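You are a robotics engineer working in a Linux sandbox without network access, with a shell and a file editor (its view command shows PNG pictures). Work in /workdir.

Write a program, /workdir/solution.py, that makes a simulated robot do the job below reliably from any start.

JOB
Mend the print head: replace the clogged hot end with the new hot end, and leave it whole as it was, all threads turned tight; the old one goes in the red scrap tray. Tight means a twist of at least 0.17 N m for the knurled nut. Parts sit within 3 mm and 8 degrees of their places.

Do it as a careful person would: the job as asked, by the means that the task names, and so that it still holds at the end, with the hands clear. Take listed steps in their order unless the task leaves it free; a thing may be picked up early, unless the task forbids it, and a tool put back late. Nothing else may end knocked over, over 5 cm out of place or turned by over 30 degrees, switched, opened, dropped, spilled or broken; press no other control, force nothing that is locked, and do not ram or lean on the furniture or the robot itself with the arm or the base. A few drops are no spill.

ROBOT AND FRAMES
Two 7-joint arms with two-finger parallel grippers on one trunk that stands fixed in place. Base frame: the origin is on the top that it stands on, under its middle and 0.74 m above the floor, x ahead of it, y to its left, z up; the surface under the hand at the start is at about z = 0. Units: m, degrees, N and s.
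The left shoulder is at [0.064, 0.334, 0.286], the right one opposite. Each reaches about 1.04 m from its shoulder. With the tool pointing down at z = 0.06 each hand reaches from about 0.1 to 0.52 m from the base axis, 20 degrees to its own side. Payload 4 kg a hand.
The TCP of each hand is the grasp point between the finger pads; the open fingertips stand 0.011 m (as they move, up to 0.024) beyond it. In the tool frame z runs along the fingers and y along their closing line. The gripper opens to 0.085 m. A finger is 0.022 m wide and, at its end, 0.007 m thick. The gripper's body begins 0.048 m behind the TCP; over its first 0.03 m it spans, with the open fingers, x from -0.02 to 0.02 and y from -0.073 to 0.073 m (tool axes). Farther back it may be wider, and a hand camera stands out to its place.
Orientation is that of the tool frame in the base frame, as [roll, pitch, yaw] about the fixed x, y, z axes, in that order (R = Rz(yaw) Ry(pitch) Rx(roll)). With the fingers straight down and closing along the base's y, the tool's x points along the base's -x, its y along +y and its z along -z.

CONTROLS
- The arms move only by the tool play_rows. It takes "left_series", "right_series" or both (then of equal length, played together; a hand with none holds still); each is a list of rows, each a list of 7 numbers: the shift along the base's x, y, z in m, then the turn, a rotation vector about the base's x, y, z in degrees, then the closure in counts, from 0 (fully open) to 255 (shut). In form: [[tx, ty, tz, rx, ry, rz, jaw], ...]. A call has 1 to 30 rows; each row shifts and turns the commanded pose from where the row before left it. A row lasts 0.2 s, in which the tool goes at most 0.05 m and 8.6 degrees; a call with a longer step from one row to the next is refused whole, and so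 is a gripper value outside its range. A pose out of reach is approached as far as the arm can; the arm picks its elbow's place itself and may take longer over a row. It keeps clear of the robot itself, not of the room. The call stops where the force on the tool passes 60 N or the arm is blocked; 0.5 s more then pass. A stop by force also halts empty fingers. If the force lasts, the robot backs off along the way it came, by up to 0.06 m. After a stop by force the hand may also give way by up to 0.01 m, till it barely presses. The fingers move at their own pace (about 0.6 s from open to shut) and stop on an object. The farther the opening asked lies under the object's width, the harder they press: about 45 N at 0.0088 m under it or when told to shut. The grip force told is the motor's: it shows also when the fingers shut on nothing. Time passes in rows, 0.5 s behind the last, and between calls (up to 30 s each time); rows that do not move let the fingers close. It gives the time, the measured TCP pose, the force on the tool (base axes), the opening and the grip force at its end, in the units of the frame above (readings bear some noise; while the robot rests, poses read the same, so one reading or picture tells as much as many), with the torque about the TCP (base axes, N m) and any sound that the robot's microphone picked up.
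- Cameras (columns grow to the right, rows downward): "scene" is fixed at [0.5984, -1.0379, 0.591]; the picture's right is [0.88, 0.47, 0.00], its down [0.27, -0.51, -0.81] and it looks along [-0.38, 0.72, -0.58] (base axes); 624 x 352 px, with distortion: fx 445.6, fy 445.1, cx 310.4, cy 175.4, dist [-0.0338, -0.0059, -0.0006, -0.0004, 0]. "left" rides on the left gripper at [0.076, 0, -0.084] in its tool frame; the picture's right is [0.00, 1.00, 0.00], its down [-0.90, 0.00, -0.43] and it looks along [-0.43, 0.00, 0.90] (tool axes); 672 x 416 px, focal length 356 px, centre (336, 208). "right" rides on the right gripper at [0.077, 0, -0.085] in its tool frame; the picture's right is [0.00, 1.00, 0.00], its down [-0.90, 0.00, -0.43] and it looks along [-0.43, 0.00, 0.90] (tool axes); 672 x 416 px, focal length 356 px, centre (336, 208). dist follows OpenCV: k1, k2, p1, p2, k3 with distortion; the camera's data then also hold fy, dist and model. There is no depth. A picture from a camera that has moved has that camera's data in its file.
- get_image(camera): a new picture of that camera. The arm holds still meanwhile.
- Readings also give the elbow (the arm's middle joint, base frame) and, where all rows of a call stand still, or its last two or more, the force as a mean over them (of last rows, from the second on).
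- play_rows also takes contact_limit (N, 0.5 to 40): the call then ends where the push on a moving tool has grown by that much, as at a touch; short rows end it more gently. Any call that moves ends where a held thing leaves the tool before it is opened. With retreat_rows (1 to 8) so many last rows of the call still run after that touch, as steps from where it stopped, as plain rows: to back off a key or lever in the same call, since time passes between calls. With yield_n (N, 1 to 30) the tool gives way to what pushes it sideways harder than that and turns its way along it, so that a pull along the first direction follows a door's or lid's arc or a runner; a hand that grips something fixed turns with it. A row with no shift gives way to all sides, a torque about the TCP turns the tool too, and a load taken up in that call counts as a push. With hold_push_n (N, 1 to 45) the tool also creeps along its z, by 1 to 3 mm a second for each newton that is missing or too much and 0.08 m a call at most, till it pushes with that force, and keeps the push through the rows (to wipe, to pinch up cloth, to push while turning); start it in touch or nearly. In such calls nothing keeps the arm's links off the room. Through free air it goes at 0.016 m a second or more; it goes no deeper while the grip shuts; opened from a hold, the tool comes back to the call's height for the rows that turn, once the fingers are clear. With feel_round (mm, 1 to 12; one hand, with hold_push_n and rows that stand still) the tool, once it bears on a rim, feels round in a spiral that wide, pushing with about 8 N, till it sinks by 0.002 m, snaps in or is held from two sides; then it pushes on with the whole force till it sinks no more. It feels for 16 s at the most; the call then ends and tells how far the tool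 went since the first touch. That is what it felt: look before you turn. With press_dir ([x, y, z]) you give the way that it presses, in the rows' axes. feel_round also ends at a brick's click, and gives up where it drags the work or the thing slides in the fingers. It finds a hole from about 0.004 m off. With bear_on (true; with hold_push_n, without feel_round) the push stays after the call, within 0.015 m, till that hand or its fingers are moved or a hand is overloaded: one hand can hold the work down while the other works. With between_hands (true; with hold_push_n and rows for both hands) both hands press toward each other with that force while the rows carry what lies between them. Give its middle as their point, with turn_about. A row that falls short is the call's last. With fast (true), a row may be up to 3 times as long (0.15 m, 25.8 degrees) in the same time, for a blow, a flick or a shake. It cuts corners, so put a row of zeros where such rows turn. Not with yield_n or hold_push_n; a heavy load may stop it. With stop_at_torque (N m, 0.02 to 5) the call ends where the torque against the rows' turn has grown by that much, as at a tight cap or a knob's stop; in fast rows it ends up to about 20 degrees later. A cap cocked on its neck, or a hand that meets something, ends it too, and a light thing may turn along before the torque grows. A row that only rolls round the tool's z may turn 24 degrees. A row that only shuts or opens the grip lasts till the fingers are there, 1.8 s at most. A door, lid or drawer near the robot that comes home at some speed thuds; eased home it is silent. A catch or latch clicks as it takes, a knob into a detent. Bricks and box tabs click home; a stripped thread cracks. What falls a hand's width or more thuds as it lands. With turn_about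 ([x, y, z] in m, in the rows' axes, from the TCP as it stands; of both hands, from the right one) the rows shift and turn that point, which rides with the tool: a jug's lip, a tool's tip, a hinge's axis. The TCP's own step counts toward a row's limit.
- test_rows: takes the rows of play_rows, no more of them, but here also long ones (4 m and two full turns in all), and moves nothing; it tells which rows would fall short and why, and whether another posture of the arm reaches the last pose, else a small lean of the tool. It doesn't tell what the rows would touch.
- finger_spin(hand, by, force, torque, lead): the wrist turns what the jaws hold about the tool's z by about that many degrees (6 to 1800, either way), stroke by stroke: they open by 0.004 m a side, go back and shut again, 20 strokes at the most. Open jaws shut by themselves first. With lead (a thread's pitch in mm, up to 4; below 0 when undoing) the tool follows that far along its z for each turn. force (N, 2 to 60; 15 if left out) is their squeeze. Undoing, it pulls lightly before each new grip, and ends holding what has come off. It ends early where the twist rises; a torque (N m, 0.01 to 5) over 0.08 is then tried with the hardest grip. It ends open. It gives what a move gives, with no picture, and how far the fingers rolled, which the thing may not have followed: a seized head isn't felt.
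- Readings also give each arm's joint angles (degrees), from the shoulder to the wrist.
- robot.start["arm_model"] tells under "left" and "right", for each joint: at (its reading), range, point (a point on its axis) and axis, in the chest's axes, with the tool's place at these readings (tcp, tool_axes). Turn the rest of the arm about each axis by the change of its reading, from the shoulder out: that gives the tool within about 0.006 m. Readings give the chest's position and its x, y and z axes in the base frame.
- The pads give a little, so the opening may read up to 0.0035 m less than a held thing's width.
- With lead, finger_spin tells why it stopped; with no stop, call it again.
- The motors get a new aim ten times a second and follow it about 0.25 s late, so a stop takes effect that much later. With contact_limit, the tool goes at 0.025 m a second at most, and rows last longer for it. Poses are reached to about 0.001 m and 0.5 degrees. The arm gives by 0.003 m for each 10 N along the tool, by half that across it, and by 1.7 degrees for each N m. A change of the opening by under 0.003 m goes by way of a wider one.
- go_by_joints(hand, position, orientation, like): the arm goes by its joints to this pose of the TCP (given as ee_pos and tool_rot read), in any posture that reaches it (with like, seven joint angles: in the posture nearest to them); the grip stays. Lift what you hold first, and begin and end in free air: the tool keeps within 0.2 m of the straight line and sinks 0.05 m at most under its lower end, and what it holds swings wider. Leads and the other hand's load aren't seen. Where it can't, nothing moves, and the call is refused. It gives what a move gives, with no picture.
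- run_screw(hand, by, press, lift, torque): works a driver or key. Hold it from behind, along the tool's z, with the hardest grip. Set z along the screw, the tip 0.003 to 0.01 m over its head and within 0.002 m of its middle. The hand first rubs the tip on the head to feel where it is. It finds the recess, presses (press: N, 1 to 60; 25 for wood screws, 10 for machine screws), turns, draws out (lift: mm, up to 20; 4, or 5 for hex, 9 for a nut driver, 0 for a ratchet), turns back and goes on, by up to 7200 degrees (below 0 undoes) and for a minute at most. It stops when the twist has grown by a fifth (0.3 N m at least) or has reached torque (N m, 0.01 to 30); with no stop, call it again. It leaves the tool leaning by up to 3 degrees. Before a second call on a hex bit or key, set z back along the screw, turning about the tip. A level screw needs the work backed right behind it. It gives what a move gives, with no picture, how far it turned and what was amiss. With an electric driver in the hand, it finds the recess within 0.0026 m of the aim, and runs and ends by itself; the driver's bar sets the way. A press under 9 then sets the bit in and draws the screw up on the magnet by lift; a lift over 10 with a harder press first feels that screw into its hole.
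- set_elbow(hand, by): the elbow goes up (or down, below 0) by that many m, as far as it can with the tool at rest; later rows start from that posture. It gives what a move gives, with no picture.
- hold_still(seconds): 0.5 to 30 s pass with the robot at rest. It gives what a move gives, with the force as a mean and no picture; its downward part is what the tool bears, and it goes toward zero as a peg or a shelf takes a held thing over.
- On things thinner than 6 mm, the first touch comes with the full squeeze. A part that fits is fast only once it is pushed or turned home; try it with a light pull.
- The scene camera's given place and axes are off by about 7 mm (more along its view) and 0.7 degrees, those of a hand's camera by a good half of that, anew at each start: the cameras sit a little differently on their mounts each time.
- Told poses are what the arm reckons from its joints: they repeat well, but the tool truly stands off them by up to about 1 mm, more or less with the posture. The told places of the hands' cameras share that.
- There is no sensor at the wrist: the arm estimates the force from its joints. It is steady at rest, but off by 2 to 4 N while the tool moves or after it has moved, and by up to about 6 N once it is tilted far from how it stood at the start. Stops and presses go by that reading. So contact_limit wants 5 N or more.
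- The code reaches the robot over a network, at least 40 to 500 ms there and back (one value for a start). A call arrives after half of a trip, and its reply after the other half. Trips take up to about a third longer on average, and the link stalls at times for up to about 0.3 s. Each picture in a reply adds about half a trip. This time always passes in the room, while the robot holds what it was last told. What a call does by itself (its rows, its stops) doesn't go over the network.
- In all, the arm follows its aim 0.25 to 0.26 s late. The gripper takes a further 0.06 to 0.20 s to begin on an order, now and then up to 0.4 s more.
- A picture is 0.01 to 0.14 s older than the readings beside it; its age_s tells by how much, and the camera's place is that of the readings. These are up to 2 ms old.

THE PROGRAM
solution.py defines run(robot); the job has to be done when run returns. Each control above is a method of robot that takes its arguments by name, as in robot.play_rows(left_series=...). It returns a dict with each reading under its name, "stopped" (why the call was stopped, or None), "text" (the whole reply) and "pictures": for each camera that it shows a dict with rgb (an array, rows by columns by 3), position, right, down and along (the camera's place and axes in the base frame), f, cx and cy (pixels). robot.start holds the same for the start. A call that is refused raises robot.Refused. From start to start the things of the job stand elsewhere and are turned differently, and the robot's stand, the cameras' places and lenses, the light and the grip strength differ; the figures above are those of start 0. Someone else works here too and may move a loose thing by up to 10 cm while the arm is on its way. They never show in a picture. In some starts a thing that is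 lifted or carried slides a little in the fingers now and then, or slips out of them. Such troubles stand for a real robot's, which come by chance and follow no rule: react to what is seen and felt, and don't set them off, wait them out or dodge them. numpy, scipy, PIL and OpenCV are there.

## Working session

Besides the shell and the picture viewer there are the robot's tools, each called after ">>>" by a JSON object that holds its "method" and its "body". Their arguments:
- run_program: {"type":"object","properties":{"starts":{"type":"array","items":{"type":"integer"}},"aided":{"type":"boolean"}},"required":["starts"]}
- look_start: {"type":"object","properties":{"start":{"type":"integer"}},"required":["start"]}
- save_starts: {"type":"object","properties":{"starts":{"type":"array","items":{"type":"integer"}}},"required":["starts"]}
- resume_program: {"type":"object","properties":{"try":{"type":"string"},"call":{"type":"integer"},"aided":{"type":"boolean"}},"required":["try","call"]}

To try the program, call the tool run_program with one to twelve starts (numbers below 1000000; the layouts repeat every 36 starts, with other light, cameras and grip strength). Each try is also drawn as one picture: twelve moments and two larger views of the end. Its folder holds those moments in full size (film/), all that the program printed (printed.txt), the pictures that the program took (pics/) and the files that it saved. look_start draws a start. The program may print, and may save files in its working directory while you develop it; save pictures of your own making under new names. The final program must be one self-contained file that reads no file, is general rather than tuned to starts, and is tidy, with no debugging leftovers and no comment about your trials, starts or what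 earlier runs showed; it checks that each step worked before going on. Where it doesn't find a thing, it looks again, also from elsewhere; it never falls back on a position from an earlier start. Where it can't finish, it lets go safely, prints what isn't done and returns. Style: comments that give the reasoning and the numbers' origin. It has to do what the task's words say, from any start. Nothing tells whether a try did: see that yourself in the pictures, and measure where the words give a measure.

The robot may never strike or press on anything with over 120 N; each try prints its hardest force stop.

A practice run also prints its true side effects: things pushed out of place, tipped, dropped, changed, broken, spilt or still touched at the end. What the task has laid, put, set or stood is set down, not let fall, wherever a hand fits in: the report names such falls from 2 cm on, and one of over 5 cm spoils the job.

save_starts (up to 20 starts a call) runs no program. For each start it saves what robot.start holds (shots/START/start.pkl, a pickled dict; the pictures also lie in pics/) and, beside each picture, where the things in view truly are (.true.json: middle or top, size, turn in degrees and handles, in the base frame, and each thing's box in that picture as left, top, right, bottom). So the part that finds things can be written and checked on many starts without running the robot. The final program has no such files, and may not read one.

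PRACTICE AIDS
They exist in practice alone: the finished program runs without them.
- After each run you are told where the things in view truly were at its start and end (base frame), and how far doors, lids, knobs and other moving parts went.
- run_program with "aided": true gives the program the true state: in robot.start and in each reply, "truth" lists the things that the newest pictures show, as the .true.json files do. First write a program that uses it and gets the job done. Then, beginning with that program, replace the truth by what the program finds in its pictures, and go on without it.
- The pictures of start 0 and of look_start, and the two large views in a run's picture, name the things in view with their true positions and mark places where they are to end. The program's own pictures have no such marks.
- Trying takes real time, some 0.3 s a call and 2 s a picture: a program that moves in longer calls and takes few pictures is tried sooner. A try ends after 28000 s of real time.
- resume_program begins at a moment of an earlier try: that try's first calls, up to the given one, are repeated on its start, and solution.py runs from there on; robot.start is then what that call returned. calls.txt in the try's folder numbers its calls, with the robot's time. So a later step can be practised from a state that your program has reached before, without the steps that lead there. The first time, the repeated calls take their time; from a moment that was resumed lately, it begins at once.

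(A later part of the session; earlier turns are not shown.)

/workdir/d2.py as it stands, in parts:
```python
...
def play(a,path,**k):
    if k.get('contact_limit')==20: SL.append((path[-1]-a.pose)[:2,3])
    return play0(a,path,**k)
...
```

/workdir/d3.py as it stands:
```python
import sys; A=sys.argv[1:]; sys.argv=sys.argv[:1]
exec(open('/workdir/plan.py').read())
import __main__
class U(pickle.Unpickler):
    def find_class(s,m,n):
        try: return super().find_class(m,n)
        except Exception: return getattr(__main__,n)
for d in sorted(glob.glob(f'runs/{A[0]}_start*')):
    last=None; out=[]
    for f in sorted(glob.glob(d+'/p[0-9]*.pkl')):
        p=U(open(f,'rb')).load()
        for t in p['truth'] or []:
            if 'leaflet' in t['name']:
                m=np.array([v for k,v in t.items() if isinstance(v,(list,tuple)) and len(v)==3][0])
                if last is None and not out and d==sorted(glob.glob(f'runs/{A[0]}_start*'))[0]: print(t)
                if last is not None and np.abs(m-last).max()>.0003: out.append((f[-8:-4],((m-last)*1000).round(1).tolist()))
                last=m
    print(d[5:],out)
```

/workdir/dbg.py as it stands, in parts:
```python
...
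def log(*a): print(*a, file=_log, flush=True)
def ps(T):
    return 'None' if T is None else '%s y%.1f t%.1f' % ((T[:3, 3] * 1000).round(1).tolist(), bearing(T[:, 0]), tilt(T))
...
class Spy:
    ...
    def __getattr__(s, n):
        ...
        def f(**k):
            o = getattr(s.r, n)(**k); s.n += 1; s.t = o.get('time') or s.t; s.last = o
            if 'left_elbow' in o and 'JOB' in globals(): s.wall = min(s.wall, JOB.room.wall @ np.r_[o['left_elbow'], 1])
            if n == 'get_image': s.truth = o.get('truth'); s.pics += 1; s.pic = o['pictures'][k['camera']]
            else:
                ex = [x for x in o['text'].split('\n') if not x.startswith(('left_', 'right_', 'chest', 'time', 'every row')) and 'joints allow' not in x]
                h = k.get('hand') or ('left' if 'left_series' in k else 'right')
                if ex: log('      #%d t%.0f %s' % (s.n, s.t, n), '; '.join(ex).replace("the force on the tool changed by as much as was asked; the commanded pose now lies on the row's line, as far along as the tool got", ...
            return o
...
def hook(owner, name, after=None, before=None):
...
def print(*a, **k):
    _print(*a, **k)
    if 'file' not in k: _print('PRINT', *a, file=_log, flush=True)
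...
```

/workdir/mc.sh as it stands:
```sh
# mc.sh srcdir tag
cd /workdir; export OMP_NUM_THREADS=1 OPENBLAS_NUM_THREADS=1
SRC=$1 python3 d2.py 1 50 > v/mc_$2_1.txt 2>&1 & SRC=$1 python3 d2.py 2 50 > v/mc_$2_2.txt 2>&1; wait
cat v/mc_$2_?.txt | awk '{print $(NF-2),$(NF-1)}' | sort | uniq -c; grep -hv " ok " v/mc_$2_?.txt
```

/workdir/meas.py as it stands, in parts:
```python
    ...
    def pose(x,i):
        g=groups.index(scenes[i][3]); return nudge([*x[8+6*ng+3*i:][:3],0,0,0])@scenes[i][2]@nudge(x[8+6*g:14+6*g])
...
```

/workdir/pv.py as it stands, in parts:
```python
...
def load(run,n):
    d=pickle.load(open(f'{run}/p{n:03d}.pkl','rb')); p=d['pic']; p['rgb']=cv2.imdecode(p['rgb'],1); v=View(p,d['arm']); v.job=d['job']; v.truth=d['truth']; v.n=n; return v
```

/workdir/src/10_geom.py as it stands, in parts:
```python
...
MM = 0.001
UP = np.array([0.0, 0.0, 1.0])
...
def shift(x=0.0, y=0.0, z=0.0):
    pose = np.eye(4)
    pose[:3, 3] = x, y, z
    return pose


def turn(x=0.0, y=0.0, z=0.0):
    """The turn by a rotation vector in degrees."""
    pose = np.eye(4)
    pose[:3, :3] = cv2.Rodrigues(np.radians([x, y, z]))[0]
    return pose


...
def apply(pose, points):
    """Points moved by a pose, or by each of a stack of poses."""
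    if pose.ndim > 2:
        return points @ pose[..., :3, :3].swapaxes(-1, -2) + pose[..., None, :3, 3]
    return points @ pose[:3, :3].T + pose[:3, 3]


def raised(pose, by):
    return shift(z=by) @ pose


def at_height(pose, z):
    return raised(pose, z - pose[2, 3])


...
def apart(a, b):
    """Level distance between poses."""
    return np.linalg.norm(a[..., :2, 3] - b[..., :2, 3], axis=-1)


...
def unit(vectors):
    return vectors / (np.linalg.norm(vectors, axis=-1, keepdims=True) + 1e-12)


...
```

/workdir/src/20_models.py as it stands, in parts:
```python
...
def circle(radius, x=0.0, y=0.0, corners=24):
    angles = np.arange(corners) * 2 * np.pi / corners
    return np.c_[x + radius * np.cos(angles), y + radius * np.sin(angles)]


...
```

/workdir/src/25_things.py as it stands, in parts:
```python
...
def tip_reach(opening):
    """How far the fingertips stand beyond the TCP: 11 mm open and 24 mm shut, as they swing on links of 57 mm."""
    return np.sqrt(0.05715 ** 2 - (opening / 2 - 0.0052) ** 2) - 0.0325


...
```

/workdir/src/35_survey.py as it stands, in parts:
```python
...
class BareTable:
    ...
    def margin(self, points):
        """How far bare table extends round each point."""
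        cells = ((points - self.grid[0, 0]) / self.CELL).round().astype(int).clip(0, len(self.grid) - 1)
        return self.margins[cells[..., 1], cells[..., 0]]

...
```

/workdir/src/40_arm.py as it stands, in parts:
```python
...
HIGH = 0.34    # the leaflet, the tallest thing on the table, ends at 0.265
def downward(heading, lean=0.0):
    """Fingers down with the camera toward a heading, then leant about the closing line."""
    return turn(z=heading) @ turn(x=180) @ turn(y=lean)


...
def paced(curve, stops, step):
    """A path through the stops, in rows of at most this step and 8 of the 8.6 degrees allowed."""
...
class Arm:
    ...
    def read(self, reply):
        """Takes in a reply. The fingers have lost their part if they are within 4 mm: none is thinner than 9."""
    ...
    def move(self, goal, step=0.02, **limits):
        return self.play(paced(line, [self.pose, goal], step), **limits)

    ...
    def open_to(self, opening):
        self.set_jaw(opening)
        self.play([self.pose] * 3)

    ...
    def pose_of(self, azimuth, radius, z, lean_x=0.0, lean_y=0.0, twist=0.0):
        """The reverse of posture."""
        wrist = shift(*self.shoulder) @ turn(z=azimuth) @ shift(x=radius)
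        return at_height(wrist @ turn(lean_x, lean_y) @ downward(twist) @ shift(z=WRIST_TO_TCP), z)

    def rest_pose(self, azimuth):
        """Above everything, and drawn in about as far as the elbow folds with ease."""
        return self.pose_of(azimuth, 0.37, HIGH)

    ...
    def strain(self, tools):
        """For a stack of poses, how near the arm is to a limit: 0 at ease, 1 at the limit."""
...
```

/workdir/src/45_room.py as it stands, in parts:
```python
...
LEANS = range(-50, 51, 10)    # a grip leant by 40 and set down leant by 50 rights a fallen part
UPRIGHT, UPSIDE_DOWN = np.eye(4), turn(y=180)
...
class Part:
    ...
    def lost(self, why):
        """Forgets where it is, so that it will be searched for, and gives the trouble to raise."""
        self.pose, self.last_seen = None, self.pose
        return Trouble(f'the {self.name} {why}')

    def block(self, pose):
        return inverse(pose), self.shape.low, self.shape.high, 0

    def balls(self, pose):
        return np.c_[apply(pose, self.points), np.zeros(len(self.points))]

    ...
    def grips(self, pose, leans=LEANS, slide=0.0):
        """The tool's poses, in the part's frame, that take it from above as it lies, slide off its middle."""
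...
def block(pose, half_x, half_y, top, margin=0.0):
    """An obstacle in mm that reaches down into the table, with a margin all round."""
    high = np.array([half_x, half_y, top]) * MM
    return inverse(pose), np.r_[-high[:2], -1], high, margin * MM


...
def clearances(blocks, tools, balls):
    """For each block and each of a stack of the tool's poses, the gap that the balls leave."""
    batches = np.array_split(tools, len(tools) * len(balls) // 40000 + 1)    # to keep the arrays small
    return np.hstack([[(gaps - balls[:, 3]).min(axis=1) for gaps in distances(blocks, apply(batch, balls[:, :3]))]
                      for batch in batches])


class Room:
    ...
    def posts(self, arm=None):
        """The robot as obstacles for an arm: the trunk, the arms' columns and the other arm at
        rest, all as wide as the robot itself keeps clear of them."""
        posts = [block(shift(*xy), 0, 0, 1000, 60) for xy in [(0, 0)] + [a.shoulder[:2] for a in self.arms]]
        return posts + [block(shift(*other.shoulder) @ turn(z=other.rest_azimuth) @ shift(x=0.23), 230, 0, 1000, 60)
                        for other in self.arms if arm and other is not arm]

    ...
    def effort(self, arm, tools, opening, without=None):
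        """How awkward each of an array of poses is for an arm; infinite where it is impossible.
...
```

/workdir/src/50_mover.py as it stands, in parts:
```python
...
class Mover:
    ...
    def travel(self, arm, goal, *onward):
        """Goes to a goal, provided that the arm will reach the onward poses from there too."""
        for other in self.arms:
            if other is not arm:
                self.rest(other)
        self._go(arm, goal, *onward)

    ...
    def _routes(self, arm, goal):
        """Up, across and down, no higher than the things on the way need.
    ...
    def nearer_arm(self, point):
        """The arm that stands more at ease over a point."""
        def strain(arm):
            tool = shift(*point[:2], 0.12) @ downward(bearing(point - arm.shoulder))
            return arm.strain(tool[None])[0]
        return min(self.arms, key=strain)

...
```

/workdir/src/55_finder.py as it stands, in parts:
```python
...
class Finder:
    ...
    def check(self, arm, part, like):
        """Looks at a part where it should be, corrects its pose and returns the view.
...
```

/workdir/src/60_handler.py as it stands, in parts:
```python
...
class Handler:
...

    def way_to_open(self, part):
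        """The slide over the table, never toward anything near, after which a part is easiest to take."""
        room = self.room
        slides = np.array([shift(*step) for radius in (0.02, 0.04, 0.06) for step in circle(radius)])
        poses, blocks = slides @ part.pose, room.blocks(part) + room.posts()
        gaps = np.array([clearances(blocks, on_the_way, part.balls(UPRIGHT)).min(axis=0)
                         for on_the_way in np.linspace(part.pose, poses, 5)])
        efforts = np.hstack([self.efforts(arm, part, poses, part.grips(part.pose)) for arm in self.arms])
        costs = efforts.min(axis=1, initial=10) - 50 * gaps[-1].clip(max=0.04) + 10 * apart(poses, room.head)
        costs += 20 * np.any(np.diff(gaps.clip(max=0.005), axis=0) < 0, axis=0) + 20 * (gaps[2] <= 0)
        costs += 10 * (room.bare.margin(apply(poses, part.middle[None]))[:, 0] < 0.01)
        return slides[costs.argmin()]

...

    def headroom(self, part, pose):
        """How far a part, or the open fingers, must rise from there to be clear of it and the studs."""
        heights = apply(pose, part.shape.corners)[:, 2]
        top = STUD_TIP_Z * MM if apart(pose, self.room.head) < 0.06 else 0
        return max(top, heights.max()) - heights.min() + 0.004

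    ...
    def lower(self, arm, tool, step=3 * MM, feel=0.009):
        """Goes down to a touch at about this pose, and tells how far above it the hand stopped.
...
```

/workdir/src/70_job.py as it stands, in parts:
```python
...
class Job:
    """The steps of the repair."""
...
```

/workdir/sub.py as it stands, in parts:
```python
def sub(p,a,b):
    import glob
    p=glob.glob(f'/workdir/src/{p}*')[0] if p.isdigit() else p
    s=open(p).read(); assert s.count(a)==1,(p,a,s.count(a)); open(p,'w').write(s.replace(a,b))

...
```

```bash
cd /workdir && cat sub.py && python3 - <<'E'
s=open('src/60_handler.py').read()
a=s.index("    def way_to_open(self, part):"); b=s.index("    def headroom(self, part, pose):")
new='''    def ways_to_open(self, part):
        """Slides over bare table that go toward nothing near; first those after which a part is easiest to take."""
        room = self.room
        slides = np.array([shift(*step) for radius in (0.02, 0.04, 0.06) for step in circle(radius)])
        poses, blocks = slides @ part.pose, room.blocks(part) + room.posts()
        gaps = np.array([clearances(blocks, on_the_way, part.balls(UPRIGHT)).min(axis=0)
                         for on_the_way in np.linspace(part.pose, poses, 5)])
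        faults = 2 * np.any(np.diff(gaps.clip(max=0.005), axis=0) < 0, axis=0) + 2 * (gaps[2] <= 0)
        faults += room.bare.margin(apply(poses, part.middle[None]))[:, 0] < 0.01
        efforts = np.hstack([self.efforts(arm, part, poses, part.grips(part.pose)) for arm in self.arms])
        costs = efforts.min(axis=1, initial=10) - 50 * gaps[-1].clip(max=0.04) + 10 * apart(poses, room.head)
        return [slides[i] for i in costs.argsort() if faults[i] == faults.min()]

    def plan_slide(self, part, top):
        """(arm, pose of its shut fingers on a part's top, slide) for the best slide that a hand has room for."""
        # Leant fingers touch with a corner. Set down a little behind the middle, they also push a nut's collar.
        hands = np.array([shift(*top) @ downward(heading, lean) @ shift(np.sign(lean) * 0.008, 0, -tip_reach(0))
                          for heading in range(0, 360, 30) for lean in LEANS])
        for slide, behind in itertools.product(self.ways_to_open(part), (0.008, 0)):
            tools = shift(*-behind * unit(slide[:3, 3])) @ hands
            costs = np.array([self.room.effort(arm, np.array([tools, slide @ tools]), 0, part).sum(axis=0)
                              for arm in self.arms])
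            if np.isfinite(costs.min()):
                return self.arms[costs.min(axis=1).argmin()], tools[costs.min(axis=0).argmin()], slide
        raise part.lost('is out of reach')

    def draw_out(self, part):
        """Slides a part that no grip reaches toward open table, under the shut fingertips."""
        arm = self.mover.nearer_arm(part.pose[:3, 3])
        self.finder.check(arm, part, arm.pose)
        middle = apply(part.pose, part.middle)
        to_top = apply(part.pose, part.shape.corners)[:, 2].max() - middle[2]
        arm, tool, slide = self.plan_slide(part, middle + UP * to_top)
        arm.open_to(0)
        self.mover.travel(arm, raised(tool, 0.015), tool)
        self.lower(arm, raised(tool, -to_top), 0.8 * MM)
        pressed = raised(arm.pose, -2 * MM)    # 7 N
        arm.play(paced(line, [arm.pose, pressed, slide @ pressed], 3 * MM), contact_limit=20)
        arm.move(raised(arm.pose, 0.03), 0.008)

'''
open('src/60_handler.py','w').write(s[:a]+new+s[b:])
E
bash mc.sh src b
```

```text
def sub(p,a,b):
    import glob
    p=glob.glob(f'/workdir/src/{p}*')[0] if p.isdigit() else p
    s=open(p).read(); assert s.count(a)==1,(p,a,s.count(a)); open(p,'w').write(s.replace(a,b))

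def between(n,a,b,new):
    import glob
    p=glob.glob(f'/workdir/src/{n}*')[0]; s=open(p).read(); assert s.count(a)==1,(p,a); i=s.index(a); j=s.index(b,i) if b else len(s); open(p,'w').write(s[:i]+new+s[j:])
    278 ok 0
     17 ok 1
      1 ok 2
      1 ok 3
      3 stuck 0
14 40 clogged hot end att 0 [-42.  44.] 91 stuck 0 62s
5 8 new hot end att 0 [-40. -54.] 195 stuck 0 82s
5 39 new hot end att 1 [-30.  45.] 56 stuck 0 180s
```

```bash
cd /workdir && python3 - <<'E'
from sub import sub
sub('60',"""        # Leant fingers touch with a corner. Set down a little behind the middle, they also push a nut's collar.
        hands =""","""        # Leant fingers touch with a corner, 8 mm off their axis.
        hands =""")
sub('60',"""        for slide, behind in itertools.product(self.ways_to_open(part), (0.008, 0)):
""","""        # From behind the middle they also push a nut's collar; under the plate's edge only the front is free.
        for slide, behind in itertools.product(self.ways_to_open(part), (0.008, 0, -0.007)):
""")
E
bash mc.sh src c; cat xdrop.py | cut -c1-200; cat mk.sh; sed -n 40,200p dbg.py | grep -n "RESUME" | cut -c1-220
```

```text
    278 ok 0
     20 ok 1
      1 ok 2
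      1 ok 3
# development only: opens the fingers now and then, to practise finding dropped parts
_rng = np.random.default_rng(int(time.time() * 1000) % 100000 + os.getpid()); _play0 = Arm.play; _DROPS = {}
def _play(arm, path, **k):
    if arm.part and len(path) > 3 and _DROPS.get(JOB.done, 0) < 1 and _rng.random() < 0.012 * len(path):
        _DROPS[JOB.done] = 1; n = _rng.integers(2, len(path))
        if _play0(arm, path[:n], **k): return True
        log('DROP', arm.part.name, ps(arm.pose @ arm.hold)); jaw = arm.jaw
        arm.set_jaw(arm.opening + 0.006); _play0(arm, path[n - 1:n + 2]); arm.jaw = jaw
        return _play0(arm, [arm.pose] * 3) or _play0(arm, [arm.pose] + list(path[n + 2:]), **k)
    return _play0(arm, path, **k)
_play.__name__ = 'play'; Arm.play = _play
#!/bin/bash
# usage: mk.sh [extra files]   builds solution.py with the development hooks
cd /workdir; cat src/*.py dbg.py "$@" > solution.py; cd /tmp && python3 -c "import sys; sys.path.insert(0,'/workdir'); import solution"
58:    if RESUME: d = pickle.load(open(RESUME, 'rb')); s.__dict__.update((d['job'] if isinstance(d, dict) else d).__dict__); [p.__dict__.update(attitudes=f.attitudes, sides=f.sides) for p, f in zip(s.room.parts, Room(s.a
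```

```bash
cd /workdir && sed -n 52,70p dbg.py | cut -c1-700; ./mk.sh; sed -n 395,404p runs/039_start72029/calls.txt; grep -n "get_image" runs/039_start72022/calls.txt | sed -n 8,50p | tr '\n' ';' | sed 's/ get_image//g'
```

```text
    if not t: return 'unseen'
    t = min(t, key=lambda t: np.linalg.norm(t['centre'] - near)); return 'TRUE %s y%s t%s' % ([round(c * 1000) for c in t['centre']], t.get('yaw'), t.get('tilt', 0))
def _exam(r, dt, s, part, pt):
    c = apply(part.pose, np.array(_CEN.get(part.name, part.middle))) if r else pt
    log('    examine p%d' % SPY.pics, part.name, r, '%.2f' % _BF[0], (c * 1000).round().astype(int).tolist(), 'y%.0f t%.0f' % (bearing(part.pose[:, 0]), tilt(part.pose)) if r else '', _true(part, c), 'cpu %.1f' % dt)
hook(Finder, 'examine', _exam)
_BF = [0]
def _bf(r, dt, e):
    if r: _BF[0] = r[0][0]
hook(globals(), 'best_first', _bf)
hook(Finder, 'check_tray', lambda r, dt, s, v: log('    tray', ps(s.room.tray)))
hook(Arm, 'home_in', lambda r, dt, arm, g: log('    homed', r, ((arm.pose - g)[:3, 3] * 1000).round(1)))
hook(Finder, 'find_tray', lambda r, dt, s, v: log('    tray', ps(s.room.tray)))
def _lab(r, dt, s, part, pose, views):
    view = views[0]
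    if part.shape is FAN and tilt(pose) < 20: log('    label', [round(float(hub_label(view, pose @ turn(z=y)) @ s.fan_label), 2) for y in range(0, 360, 90)], 'ratio %.1f' % (np.percentile(fan_face(view, pose, 0, 8), 80) / np.median(fan_face(view, pose, 12, 24))))
hook(Arm, 'raise_elbow', lambda r, dt, a, by: log('      elbow after %.0f' % a.stray_swivel(), SPY.last[a.name + '_ee_pos']), lambda a, by: log('      elbow', a.name, 'by %.3f stray %.0f usual %.0f' % (by, a.stray_swivel(), a.usual_swivel(a.pose[None])[0]), a.pose[:3, 3]))
hook(Finder, 'by_label', _lab)
hook(Handler, 'way_out', lambda r, dt, s, arm: apart(r, arm.pose) > .001 and log('    WAY OUT', arm.part.name, ((r - arm.pose)[:3, 3] * 1000).round(1), SPY.last[arm.name + '_force']))
395 1140.0 s get_image
396 1140.8 s test_rows
397 1145.8 s play_rows
398 1146.3 s test_rows
399 1150.7 s play_rows
400 1151.1 s test_rows
401 1155.5 s play_rows
402 1157.4 s play_rows
403 1158.7 s hold_still
404 1159.1 s get_image
58:58 308.4 s;62:62 316.1 s;95:95 580.2 s;99:99 587.4 s;105:105 597.0 s;109:109 604.5 s;115:115 619.5 s;120:120 627.3 s;125:125 637.4 s;129:129 651.5 s;133:133 658.3 s;137:137 665.4 s;141:141 672.7 s;145:145 679.9 s;151:151 690.7 s;156:156 698.1 s;161:161 708.3 s;165:165 721.7 s;169:169 728.5 s;173:173 735.7 s;179:179 745.3 s;183:183 752.7 s;189:189 763.5 s;194:194 771.4 s;199:199 781.2 s;203:203 795.2 s;219:219 838.2 s;223:223 845.3 s;229:229 854.9 s;233:233 862.3 s;237:237 868.7 s;243:243 879.4 s;247:247 885.5 s;251:251 897.0 s;255:255 903.9 s;259:259 911.1 s;265:265 920.7 s;269:269 927.9 s;273:273 934.9 s;279:279 946.6 s;284:284 954.5 s;288:288 965.9 s;292:292 973.0 s;Traceback (most recent call last):
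  File "<string>", line 1, in <module>
    import sys; sys.path.insert(0,'/workdir'); import solution
                                               ^^^^^^^^^^^^^^^
  File "/workdir/solution.py", line 2197, in <module>
    hook(Handler, 'way_to_open', lambda r, dt, s, part: log('    DRAG', part.name, ps(part.pose), r[:2, 3].round(3)))
    ~~~~^^^^^^^^^^^^^^^^^^^^^^^^^^^^^^^^^^^^^^^^^^^^^^^^^^^^^^^^^^^^^^^^^^^^^^^^^^^^^^^^^^^^^^^^^^^^^^^^^^^^^^^^^^^^^
  File "/workdir/solution.py", line 2156, in hook
    old = owner[name] if isinstance(owner, dict) else getattr(owner, name)
                                                      ~~~~~~~^^^^^^^^^^^^^
AttributeError: type object 'Handler' has no attribute 'way_to_open'. Did you mean: 'ways_to_open'?
```

>>> {"method": "run_program", "body": {"starts": [72029,72030], "aided": true}}

```text
start 72029: the program crashed; ended at 0 s after 0 calls; force stops 0; side effects: none; picture: runs/040_start72029/film.png
truly, at the start (base frame, m): hot end middle [0.377, -0.253, 0.008], turned 58.0 degrees; hot end clamp middle [0.262, -0.279, 0.047], turned -45.0 degrees; head fan middle [0.262, -0.279, 0.065], turned -45.0 degrees; fan guard middle [0.262, -0.279, 0.077], turned -45.0 degrees; knurled nut middle [0.29, -0.279, 0.089], turned -45.0 degrees; knurled nut middle [0.233, -0.279, 0.089], turned -45.0 degrees; clogged hot end middle [0.256, -0.284, 0.044], turned -45.0 degrees; red scrap tray top [0.347, -0.545, 0.004], turned -67.0 degrees; print head leaflet middle [0.522, -0.141, 0.133], turned -33.0 degrees; scrap tray middle [0.347, -0.545, 0.011], turned -67.0 degrees
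truly, at the end (base frame, m): hot end middle [0.377, -0.253, 0.008], turned 58.0 degrees; hot end clamp middle [0.262, -0.279, 0.047], turned -45.0 degrees; head fan middle [0.262, -0.279, 0.065], turned -45.0 degrees; fan guard middle [0.262, -0.279, 0.077], turned -45.0 degrees; knurled nut middle [0.29, -0.279, 0.089], turned -45.0 degrees; knurled nut middle [0.233, -0.279, 0.089], turned -45.0 degrees; clogged hot end middle [0.256, -0.284, 0.044], turned -45.0 degrees; red scrap tray top [0.347, -0.545, 0.004], turned -67.0 degrees; print head leaflet middle [0.522, -0.141, 0.133], turned -33.0 degrees; scrap tray middle [0.347, -0.545, 0.011], turned -67.0 degrees
Traceback (most recent call last):
  File "solution.py", line 2197, in <module>
    hook(Handler, 'way_to_open', lambda r, dt, s, part: log('    DRAG', part.name, ps(part.pose), r[:2, 3].round(3)))
    ~~~~^^^^^^^^^^^^^^^^^^^^^^^^^^^^^^^^^^^^^^^^^^^^^^^^^^^^^^^^^^^^^^^^^^^^^^^^^^^^^^^^^^^^^^^^^^^^^^^^^^^^^^^^^^^^^
  File "solution.py", line 2156, in hook
    old = owner[name] if isinstance(owner, dict) else getattr(owner, name)
                                                      ~~~~~~~^^^^^^^^^^^^^
AttributeError: type object 'Handler' has no attribute 'way_to_open'. Did you mean: 'ways_to_open'?

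start 72030: the program crashed; ended at 0 s after 0 calls; force stops 0; side effects: none; picture: runs/040_start72030/film.png
truly, at the start (base frame, m): hot end middle [0.446, -0.45, 0.008], turned 165.0 degrees; hot end clamp middle [0.262, -0.279, 0.047], turned -45.0 degrees; head fan middle [0.262, -0.279, 0.065], turned -45.0 degrees; fan guard middle [0.262, -0.279, 0.077], turned -45.0 degrees; knurled nut middle [0.29, -0.279, 0.089], turned -45.0 degrees; knurled nut middle [0.233, -0.279, 0.089], turned -45.0 degrees; clogged hot end middle [0.256, -0.284, 0.044], turned -45.0 degrees; red scrap tray top [0.238, -0.424, 0.004], turned -150.0 degrees; print head leaflet middle [0.361, -0.079, 0.133], turned -37.0 degrees; scrap tray middle [0.238, -0.424, 0.011], turned -150.0 degrees
truly, at the end (base frame, m): hot end middle [0.446, -0.45, 0.008], turned 165.0 degrees; hot end clamp middle [0.262, -0.279, 0.047], turned -45.0 degrees; head fan middle [0.262, -0.279, 0.065], turned -45.0 degrees; fan guard middle [0.262, -0.279, 0.077], turned -45.0 degrees; knurled nut middle [0.29, -0.279, 0.089], turned -45.0 degrees; knurled nut middle [0.233, -0.279, 0.089], turned -45.0 degrees; clogged hot end middle [0.256, -0.284, 0.044], turned -45.0 degrees; red scrap tray top [0.238, -0.424, 0.004], turned -150.0 degrees; print head leaflet middle [0.361, -0.079, 0.133], turned -37.0 degrees; scrap tray middle [0.238, -0.424, 0.011], turned -150.0 degrees
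Traceback (most recent call last):
  File "solution.py", line 2197, in <module>
    hook(Handler, 'way_to_open', lambda r, dt, s, part: log('    DRAG', part.name, ps(part.pose), r[:2, 3].round(3)))
    ~~~~^^^^^^^^^^^^^^^^^^^^^^^^^^^^^^^^^^^^^^^^^^^^^^^^^^^^^^^^^^^^^^^^^^^^^^^^^^^^^^^^^^^^^^^^^^^^^^^^^^^^^^^^^^^^^
  File "solution.py", line 2156, in hook
    old = owner[name] if isinstance(owner, dict) else getattr(owner, name)
                                                      ~~~~~~~^^^^^^^^^^^^^
AttributeError: type object 'Handler' has no attribute 'way_to_open'. Did you mean: 'ways_to_open'?
```

```bash
cd /workdir && python3 - <<'E'
from sub import sub
sub('dbg.py',"""hook(Handler, 'way_to_open', lambda r, dt, s, part: log('    DRAG', part.name, ps(part.pose), r[:2, 3].round(3)))""",
"""hook(Handler, 'plan_slide', lambda r, dt, s, part, top: log('    DRAG', part.name, ps(part.pose), r[0].name, ps(r[1]), r[2][:2, 3].round(3)))
_LF = []
def _leaf(v, dt, arm):
    for t in SPY.truth or []:
        if 'leaflet' in t['name']:
            if _LF and np.abs(np.subtract(t['centre'], _LF[-1])).max() > .0003: log('    LEAFLET', _LF[-1], t['centre'])
            _LF.append(t['centre'])
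hook(Arm, 'picture', _leaf)""")
E
./mk.sh && echo built; grep -n "RESUME" -A3 dbg.py | sed -n 5,14p | cut -c1-900
```

```text
built
--
104:    if RESUME: d = pickle.load(open(RESUME, 'rb')); s.__dict__.update((d['job'] if isinstance(d, dict) else d).__dict__); [p.__dict__.update(attitudes=f.attitudes, sides=f.sides) for p, f in zip(s.room.parts, Room(s.arms).parts)]; s.room.arms = s.arms; s.room.__dict__.pop('posts', 0)
105-    else: _init(s, robot); s.done = 0
106-    JOB = s
107-def attempt(s, action, *a):
```

>>> {"method": "run_program", "body": {"starts": [72029,72030], "aided": true}}

```text
start 72029: the program ran to its end; ended at 1814 s after 642 calls; force stops 0; side effects: none; picture: runs/041_start72029/film.png
truly, at the start (base frame, m): hot end middle [0.377, -0.253, 0.008], turned 58.0 degrees; hot end clamp middle [0.262, -0.279, 0.047], turned -45.0 degrees; head fan middle [0.262, -0.279, 0.065], turned -45.0 degrees; fan guard middle [0.262, -0.279, 0.077], turned -45.0 degrees; knurled nut middle [0.29, -0.279, 0.089], turned -45.0 degrees; knurled nut middle [0.233, -0.279, 0.089], turned -45.0 degrees; clogged hot end middle [0.256, -0.284, 0.044], turned -45.0 degrees; red scrap tray top [0.347, -0.545, 0.004], turned -67.0 degrees; print head leaflet middle [0.522, -0.141, 0.133], turned -33.0 degrees; scrap tray middle [0.347, -0.545, 0.011], turned -67.0 degrees
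truly, at the end (base frame, m): hot end middle [0.259, -0.281, 0.044], turned -45.0 degrees; hot end clamp middle [0.262, -0.28, 0.047], turned -45.0 degrees; head fan middle [0.262, -0.279, 0.065], turned -45.0 degrees; fan guard middle [0.262, -0.279, 0.077], turned -45.0 degrees; knurled nut middle [0.29, -0.279, 0.089], turned -155.0 degrees; knurled nut middle [0.233, -0.279, 0.089], turned 20.0 degrees; clogged hot end middle [0.348, -0.546, 0.012], turned -67.0 degrees; red scrap tray top [0.347, -0.545, 0.004], turned -67.0 degrees; print head leaflet middle [0.522, -0.141, 0.133], turned -33.0 degrees; scrap tray middle [0.347, -0.545, 0.011], turned -67.0 degrees
Trouble: the first nut was missed by the fingers.
The print head is mended and the clogged hot end is in the scrap tray.

start 72030: the program ran to its end; ended at 1645 s after 624 calls; force stops 0; side effects: none; picture: runs/041_start72030/film.png
truly, at the start (base frame, m): hot end middle [0.446, -0.45, 0.008], turned 165.0 degrees; hot end clamp middle [0.262, -0.279, 0.047], turned -45.0 degrees; head fan middle [0.262, -0.279, 0.065], turned -45.0 degrees; fan guard middle [0.262, -0.279, 0.077], turned -45.0 degrees; knurled nut middle [0.29, -0.279, 0.089], turned -45.0 degrees; knurled nut middle [0.233, -0.279, 0.089], turned -45.0 degrees; clogged hot end middle [0.256, -0.284, 0.044], turned -45.0 degrees; red scrap tray top [0.238, -0.424, 0.004], turned -150.0 degrees; print head leaflet middle [0.361, -0.079, 0.133], turned -37.0 degrees; scrap tray middle [0.238, -0.424, 0.011], turned -150.0 degrees
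truly, at the end (base frame, m): hot end middle [0.259, -0.282, 0.044], turned -45.0 degrees; hot end clamp middle [0.261, -0.279, 0.047], turned -45.0 degrees; head fan middle [0.262, -0.279, 0.065], turned -45.0 degrees; fan guard middle [0.261, -0.279, 0.077], turned -45.0 degrees; knurled nut middle [0.29, -0.279, 0.089], turned 41.0 degrees; knurled nut middle [0.233, -0.279, 0.089], turned -119.0 degrees; clogged hot end middle [0.238, -0.425, 0.012], turned 15.0 degrees; red scrap tray top [0.238, -0.424, 0.004], turned -150.0 degrees; print head leaflet middle [0.359, -0.08, 0.133], turned -37.0 degrees; scrap tray middle [0.238, -0.424, 0.011], turned -150.0 degrees
The print head is mended and the clogged hot end is in the scrap tray.
```

```bash
cd /workdir && sed -n 107,135p dbg.py | cut -c1-260; sed -n '/^class Arm/,/def present_posture/p' src/40_arm.py | head -48; grep -H -E "LEAFLET|DRAG" runs/041_*/log.txt
```

```text
def attempt(s, action, *a):
    log('STEP', s.done, action.__name__, *[p.name for p in a], 'call', SPY.n, 't %.0f' % SPY.t, 'cpu %.0f' % time.process_time())
    pickle.dump(s, open('job%02d.pkl' % s.done, 'wb'))
    try: r = _attempt(s, action, *a)
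    except Exception: log(traceback.format_exc()); raise
    s.done += 1
    return r
Job.__init__, Job.attempt, Job.steps = init, attempt, lambda s: _steps(s)[s.done:]
def run(robot):
    global SPY
    SPY = Spy(robot)
    try: _run(SPY)
    except SystemExit: pass
    except Exception: log(traceback.format_exc()); raise
    import resource; log('END %d MB' % (resource.getrusage(0).ru_maxrss // 1000), 'wall %.3f' % SPY.wall, 'call', SPY.n, 't %.0f' % SPY.t, 'cpu %.0f' % time.process_time())
class Arm:
    """The robot's controls for one arm, its last readings, and a model of its reach."""

    def __init__(self, robot, name):
        self.robot, self.name = robot, name
        model = robot.start['arm_model'][name]
        self.shoulder = np.r_[model['point'][0][:2], model['point'][1][2]] + robot.start['chest position']
        self.sense = -np.dot(model['axis'][6], model['tool_axes'][2])    # the arms are mirror images
        self.jaw = 0.0
        self.part = None                   # what it holds
        self.gripped = self.hold = None    # that part's pose in the tool's frame, at first and now
        self.refused = []                  # poses to which no way was found
        self.read(robot.start)
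        self.mount = inverse(self.pose) @ told_camera(robot.start['pictures'][name])
        self.rest_azimuth, self.resting = self.posture(self.pose)[0], False

    def read(self, reply):
        """Takes in a reply. The fingers have lost their part if they are within 4 mm: none is thinner than 9."""
        self.pose = shift(*reply[f'{self.name}_ee_pos'])
        self.pose[:3, :3] = Rotation.from_euler('xyz', reply[f'{self.name}_tool_rot'], degrees=True).as_matrix()
        self.opening = reply[f'{self.name}_grip_width']
        self.wound = self.sense * reply[f'{self.name}_joint angles'][6]
        self.elbow = reply[f'{self.name}_elbow'] - self.shoulder
        self.stopped = reply['stopped'] or ''
        if self.part and ('left the tool' in self.stopped or self.opening < 4 * MM):
            part, self.part = self.part, None
            part.pose = self.pose @ self.hold
            self.set_jaw(part.opening)
            raise part.lost(f'slipped out of the {self.name} hand')

    def rows(self, path):
        """The argument of play_rows or test_rows for a path that begins where the hand is."""
        return {f'{self.name}_series': [np.r_[(b - a)[:3, 3], turn_between(a, b), self.jaw].tolist()
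                                        for a, b in zip(path, path[1:])]}

    def play(self, path, **limits):
        """Follows a path and tells whether one of the given limits ended it."""
        self.resting = False
        for first in range(0, len(path) - 1, 30):    # a call takes 30 rows
            self.read(self.robot.play_rows(**self.rows(path[first:first + 31]), **limits))
            if self.stopped and not limits:
                raise OutOfReach(f'the {self.name} arm was stopped: {self.stopped}')
            if self.stopped:
                return True
        return False

    def follow(self, path):
        """Plays a path through free air. An elbow that has strayed would meet the wall or the
```

```bash
cd /workdir && cat > d4.py <<'E'
import sys; A=sys.argv[1:]; sys.argv=sys.argv[:1]
exec(open('/workdir/d3.py').read().split('for d in')[0].split('\n',1)[1])
for f in sorted(glob.glob(f'runs/{A[0]}/p[0-9]*.pkl')):
    p=U(open(f,'rb')).load()
    print(f[-7:-4],[t['centre'][:2] for t in p['truth'] or [] if 'leaflet' in t['name']],end=' ')
E
python3 d4.py 041_start72030; echo; head -14 runs/041_start72030/log.txt | cut -c1-200; tail -12 runs/041_start72030/log.txt | cut -c1-200; ls runs/041_start72030/film runs/041_start72030/pics | head -24 | tr '\n' ' '
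```

```text
001 [[0.359, -0.08]] 002 [[0.359, -0.08]] 003 [[0.359, -0.08]] 004 [[0.359, -0.08]] 005 [[0.359, -0.08]] 006 [[0.359, -0.08]] 007 [[0.359, -0.08]] 008 [[0.359, -0.08]] 009 [[0.359, -0.08]] 010 [[0.359, -0.08]] 011 [[0.359, -0.08]] 012 [[0.359, -0.08]] 013 [[0.359, -0.08]] 014 [[0.359, -0.08]] 015 [[0.359, -0.08]] 016 [[0.359, -0.08]] 017 [[0.359, -0.08]] 018 [[0.359, -0.08]] 019 [[0.359, -0.08]] 020 [[0.359, -0.08]] 021 [[0.359, -0.08]] 022 [[0.359, -0.08]] 023 [[0.359, -0.08]] 024 [[0.359, -0.08]] 025 [[0.359, -0.08]] 026 [[0.359, -0.08]] 027 [[0.359, -0.08]] 028 [[0.359, -0.08]] 029 [[0.359, -0.08]] 030 [[0.359, -0.08]] 031 [[0.359, -0.08]] 032 [[0.359, -0.08]] 033 [[0.359, -0.08]] 034 [[0.359, -0.08]] 035 [[0.359, -0.08]] 036 [[0.359, -0.08]] 037 [[0.359, -0.08]] 038 [[0.359, -0.08]] 039 [[0.359, -0.08]] 040 [[0.359, -0.08]] 041 [[0.359, -0.08]] 042 [[0.359, -0.08]] 043 [[0.359, -0.08]] 044 [[0.359, -0.08]] 045 [[0.359, -0.08]] 046 [[0.359, -0.08]] 047 [[0.359, -0.08]] 048 [[0.359, -0.08]] 049 [[0.359, -0.08]] 050 [[0.359, -0.08]] 051 [[0.359, -0.08]] 052 [[0.359, -0.08]] 053 [[0.359, -0.08]] 054 [[0.359, -0.08]] 055 [[0.359, -0.08]] 056 [[0.359, -0.08]] 057 [[0.359, -0.08]] 058 [[0.359, -0.08]] 059 [[0.359, -0.08]] 
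STEP 0 measure_mounts call 0 t 0 cpu 0
STEP 1 survey call 0 t 0 cpu 2
      elbow right by 0.000 stray -5 usual 2 [ 0.1534 -0.6899  0.3407]
      elbow after -5 [0.1539, -0.6897, 0.3403]
      elbow left by 0.003 stray -14 usual 1 [ 0.2391 -0.2219  0.3401]
      elbow after -14 [0.2393, -0.2218, 0.3401]
      elbow left by 0.007 stray -11 usual -9 [ 0.2394 -0.2217  0.3397]
      elbow after -3 [0.2394, -0.2216, 0.3397]
    head [261.6, -278.5, -0.4] y135.0 t0.0 mount [ 74.1   3.9 -81.5] sup [0.87, 0.78, 0.75, 0.79]
    leaflet 2.39 [301.6, -158.5, 0.0] y-36.0 t0.0 cpu 10.0
    tray [237.7, -424.3, -0.0] y30.3 t0.0
STEP 2 measure_head call 23 t 30 cpu 15
    head [261.5, -278.5, -0.2] y135.0 t0.0 mount [ 74.    3.7 -81.6] sup [0.8, 0.79, 0.8]
    head [261.5, -278.5, -0.2] y135.1 t0.0 mount [ 74.    3.7 -81.6] sup [0.81, 0.79, 0.8]
      elbow left by 0.001 stray 10 usual -2 [ 0.2623 -0.278   0.1799]
      elbow after 10 [0.262, -0.2784, 0.1804]
      elbow left by 0.001 stray 10 usual -0 [ 0.2618 -0.2785  0.1805]
      elbow after 10 [0.2618, -0.2785, 0.1804]
STEP 20 scrap_old call 615 t 1628 cpu 37
      tracked p59 like 0.74 (ov 0.69 sup 0.81) moved [ 0.2 -0.5 -0. ] 0.1 deg
    check clogged hot end [236.2, -417.6, 4.0] y15.0 t0.0 | seat [80.3, -116.3, -31.8] y60.0 t0.0
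      tracked p59 like 0.68 (ov 0.96 sup 0.53) moved [-0.5  0.2  0. ] 0.4 deg
    tray [237.9, -424.1, -0.0] y30.7 t0.0
PRINT The print head is mended and the clogged hot end is in the scrap tray.
STEP 21 withdraw call 622 t 1640 cpu 37
END 203 MB wall 0.131 call 624 t 1645 cpu 37
runs/041_start72030/film: 00_0s.png 01_22s.png 02_51s.png 03_75s.png 04_272s.png 05_462s.png 06_588s.png 07_733s.png 08_859s.png 09_1063s.png 10_1310s.png 11_1645s.png  runs/041_start72030/pics: 000_left.json 000_left.png 000_right.json 000_right.png 000_scene.json 000_scene.png 010_left.json 010_left.png 015_left.json 
```

```bash
cd /workdir && head -11 runs/041_start72030/calls.txt | tr '\n' ';'; python3 - <<'E'
import cv2,numpy as np,json
d='/workdir/runs/041_start72030/'
ims=[cv2.resize(cv2.imread(d+f),(672,400)) for f in ['pics/000_scene.png','pics/000_left.png','film/01_22s.png','pics/010_left.png']]
cv2.imwrite('/workdir/v/m2.png',np.vstack([np.hstack(ims[:2]),np.hstack(ims[2:])]))
for c in ('left','right'): print(json.load(open(d+f'pics/000_{c}.json'))['position'])
E
grep -n "^HIGH" src/*.py
```

```text
1 1.4 s test_rows;2 4.8 s play_rows;3 5.8 s set_elbow;4 7.0 s play_rows;5 7.1 s test_rows;6 10.1 s play_rows;7 11.2 s hold_still;8 11.3 s get_image;9 11.5 s test_rows;10 15.3 s play_rows;11 16.4 s hold_still;[0.3747, -0.083, 0.3399]
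[0.3478, -0.462, 0.4141]
src/40_arm.py:8:HIGH = 0.34    # the leaflet, the tallest thing on the table, ends at 0.265
```

View /workdir/v/m2.png

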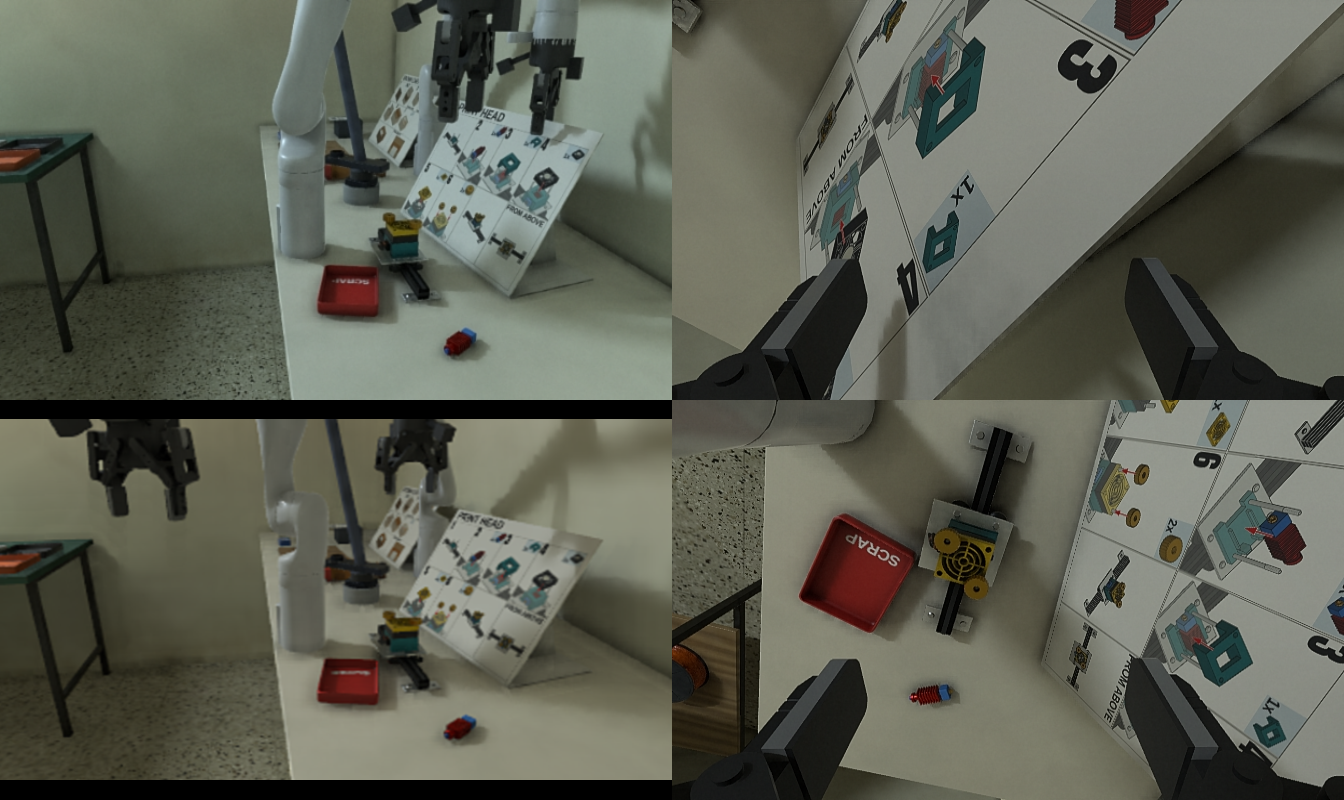

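```bash
cd /workdir && python3 - <<'E'
import glob,json,numpy as np
Z={}
for f in glob.glob('runs/*/pics/000_left.json')+glob.glob('shots/*/pics/000_left.json'):
    try: Z[f.split('/')[1].split('start')[-1]]=(round(json.load(open(f))['position'][2]-.084,3),round(json.load(open(f.replace('left','right')))['position'][2]-.085,3))
    except Exception: pass
print(len(Z),sorted(Z.items(),key=lambda k:k[1][0])[:8],sorted(Z.items(),key=lambda k:k[1][1])[:3],np.percentile(list(Z.values()),[0,25,50,75,100],axis=0))
from sub import sub
sub('45',"""        if self.leaflet is not None:
            # There is no margin at its foot""","""        if self.leaflet is None:
            # Until it is found it may stand anywhere, even between the fingers as they are at first.
            blocks.append(block(np.eye(4), 2000, 2000, 265, 40))
        else:
            # There is no margin at its foot""")
E
grep -n "blocks(" src/*.py | cut -c1-150; sed -n '/^def paced/,/^$/p' src/*.py; sed -n '/    def follow/,/    def move/p' src/40_arm.py
cat > d5.py <<'E'
import sys; sys.argv=sys.argv[:1]
exec(open('/workdir/plan.py').read())
worst=[]
for i in range(36):
    s=pickle.load(open(f'shots/{i}/start.pkl','rb')); job=Job(SimpleNamespace(start=s)); a=job.arms[0]
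    p=np.array(next(job.mover._routes(a,a.pose_of(-72,.58,HIGH,twist=135))))
    k=np.flatnonzero(apart(p,p[0])>.001)[0]
    worst.append((round(p[0][2,3],3),round(p[k-1][2,3],3),k,round(a.strain(p[:1])[0],2),round(a.strain(p[:k]).max(),2)))
print(np.array(sorted(worst))[[0,1,2,3,10,20,35]],np.max(worst,0))
E
python3 d5.py
```

```text
136 [('72030', (0.256, 0.329)), ('36010', (0.256, 0.314)), ('372', (0.282, 0.326)), ('393', (0.284, 0.302)), ('76', (0.284, 0.366)), ('18', (0.286, 0.337)), ('23', (0.287, 0.287)), ('39', (0.289, 0.374))] [('17', (0.309, 0.277)), ('36017', (0.356, 0.277)), ('36001', (0.308, 0.278))] [[0.256   0.277  ]
 [0.31075 0.30675]
 [0.3675  0.334  ]
 [0.386   0.36   ]
 [0.387   0.387  ]]
src/45_room.py:194:    def blocks(self, without=None):
src/45_room.py:216:        solids = [(*solid, 0) for *solid, _ in self.blocks(without) + [TABLE]]
src/45_room.py:251:        gaps = clearances(self.blocks(without) + self.posts(arm) + [TABLE], stack[some], hand_balls(opening))
src/45_room.py:266:        gaps = clearances(self.blocks(part) + self.posts(), poses, part.balls(UPRIGHT)).min(axis=0)
src/50_mover.py:53:        start, balls, blocks = arm.pose, arm.balls(), self.room.blocks() + [TABLE]
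src/60_handler.py:150:        poses, blocks = slides @ part.pose, room.blocks(part) + room.posts()
src/60_handler.py:221:        return tools[clearances(self.room.blocks(), tools, arm.balls()).min(axis=0).clip(max=4 * MM).argmax()]
def paced(curve, stops, step):
    """A path through the stops, in rows of at most this step and 8 of the 8.6 degrees allowed."""
    path = []
    for start, end in zip(stops, stops[1:]):
        fine = curve(start, end, 12)
        rows = max(max(np.linalg.norm((b - a)[:3, 3]) / step, angle_between(a, b) / 8)
                   for a, b in zip(fine, fine[1:]))
        path[-1:] = curve(start, end, int(12 * rows) + 1)
    return path

    def follow(self, path):
        """Plays a path through free air. An elbow that has strayed would meet the wall or the
        trunk in the end, so it is put back at the first pose where raising it does that."""
        stray, usual = self.stray_swivel(), self.usual_swivel(np.array(path))
        for i in np.flatnonzero((usual * np.sign(stray) > -3) & (abs(stray) > 8))[:1]:
            self.play(path[:i + 1])
            self.raise_elbow(self.joints(path[i][None], usual[i])[1][0, 2] - self.elbow[2])
            path = path[i:]
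        self.play(path)

    def raise_elbow(self, by):
        self.read(self.robot.set_elbow(hand=self.name, by=max(by, 0.01)))

    def can_follow(self, path, *onward):
        """Whether the robot finds a path, thinned out to one call's rows, and the onward poses in reach."""
        picks = np.unique(np.linspace(0, len(path) - 1, 31 - len(onward)).round().astype(int))
        return 'fall short' not in self.robot.test_rows(**self.rows([*np.array(path)[picks], *onward]))['text']

    def move(self, goal, step=0.02, **limits):
[[0.286 0.331 4.    0.78  0.78 ]
 [0.287 0.332 4.    0.8   0.8  ]
 [0.29  0.331 3.    0.79  0.79 ]
 [0.295 0.331 3.    0.84  1.13 ]
 [0.309 0.33  3.    0.78  0.78 ]
 [0.368 0.368 3.    0.65  0.65 ]
 [0.386 0.386 3.    0.74  0.74 ]] [0.386 0.386 4.    0.88  1.13 ]
```

```bash
cd /workdir && cp src_bak7/45_room.py src/45_room.py && python3 - <<'E'
from sub import sub
sub('70',"""        return ([("measure the cameras' mounts", self.measure_mounts), ('find the things', self.survey),
                 ('measure the head', self.measure_head), ('find ways for the hot ends', self.plan_ahead)]
""","""        return ([("measure the cameras' mounts", self.measure_mounts), ('raise the hands', self.rise),
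                 ('find the things', self.survey), ('measure the head', self.measure_head),
                 ('find ways for the hot ends', self.plan_ahead)]
""")
sub('70',"""    def survey(self):
""","""    def rise(self):
        \"\"\"The fingers may begin astride the leaflet's top edge, at 0.265 m, so they go straight up past it first.\"\"\"
        for arm in self.arms:
            if arm.pose[2, 3] < 0.3:
                arm.move(at_height(arm.pose, 0.3), 5 * MM, contact_limit=15)

    def survey(self):
""")
E
cat > xres.py <<'E'
# development only: goes on with a job state saved by another try of the same start
_init1 = Job.__init__
def _init2(s, robot):
    _init1(s, robot); r = s.room
    for a in s.arms:
        a.read(robot.start); a.resting = apart(a.pose, a.rest_pose(a.rest_azimuth)) < .02; a.jaw = 255 * (1 - min(a.opening, .085) / .085)
    r.old.pose, r.old.last_seen = None, shift(.26, -.33, .05)
    for p, (x, y, yaw) in ((r.clamp, (.135, -.063, -31)), (r.fan, (.226, -.045, -60)), (r.guard, (.119, -.153, -30))):
        log('was', p.name, ps(p.pose)); p.pose = shift(x, y) @ turn(z=yaw)
Job.__init__ = _init2
RESUME = '/workdir/runs/041_start72029/job10.pkl'
E
./mk.sh xres.py && grep -E "^STEP 1[01]" runs/041_start72029/log.txt; sed -i 's/    r.old.pose, r.old.last_seen/    s.done += 1; r.old.pose, r.old.last_seen/' xres.py; ./mk.sh xres.py; grep -n "check fan \|check clamp\|check fan guard" runs/041_start72029/log.txt | cut -c1-120
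```

```text
STEP 10 scrap_old call 192 t 723 cpu 26
STEP 11 fit new hot end call 270 t 849 cpu 30
46:    check fan guard [261.3, -278.3, 72.3] y-45.0 t0.0 | seat [-0.4, 0.0, 0.0] y-0.0 t0.0
58:    check fan [261.6, -278.8, 57.3] y-44.9 t0.0 | seat [0.1, -0.1, 0.0] y0.1 t0.0
69:    check clamp [261.6, -278.5, 35.3] y-45.0 t0.0 | seat [-0.1, 0.1, 0.0] y0.0 t0.0
132:    check clamp [81.5, -99.5, -0.0] y-0.2 t0.0 | seat [-254.0, -0.4, -35.3] y44.7 t0.0
142:    check clamp [261.5, -279.7, 35.3] y-45.0 t0.0 | seat [0.7, -0.7, 0.0] y-0.1 t0.0
147:    check fan [225.7, -26.6, -0.0] y-59.8 t0.0 | seat [-203.5, 153.0, -57.3] y-14.9 t0.0
158:    check fan [261.6, -278.8, 57.3] y-45.1 t0.0 | seat [0.1, -0.0, 0.0] y-0.1 t0.0
162:    check fan guard [171.6, -98.4, -0.0] y-30.0 t0.0 | seat [-191.0, 63.9, -72.3] y14.9 t0.0
172:    check fan guard [261.5, -279.1, 72.3] y-45.3 t0.0 | seat [0.3, -0.3, -0.0] y-0.3 t0.0
```

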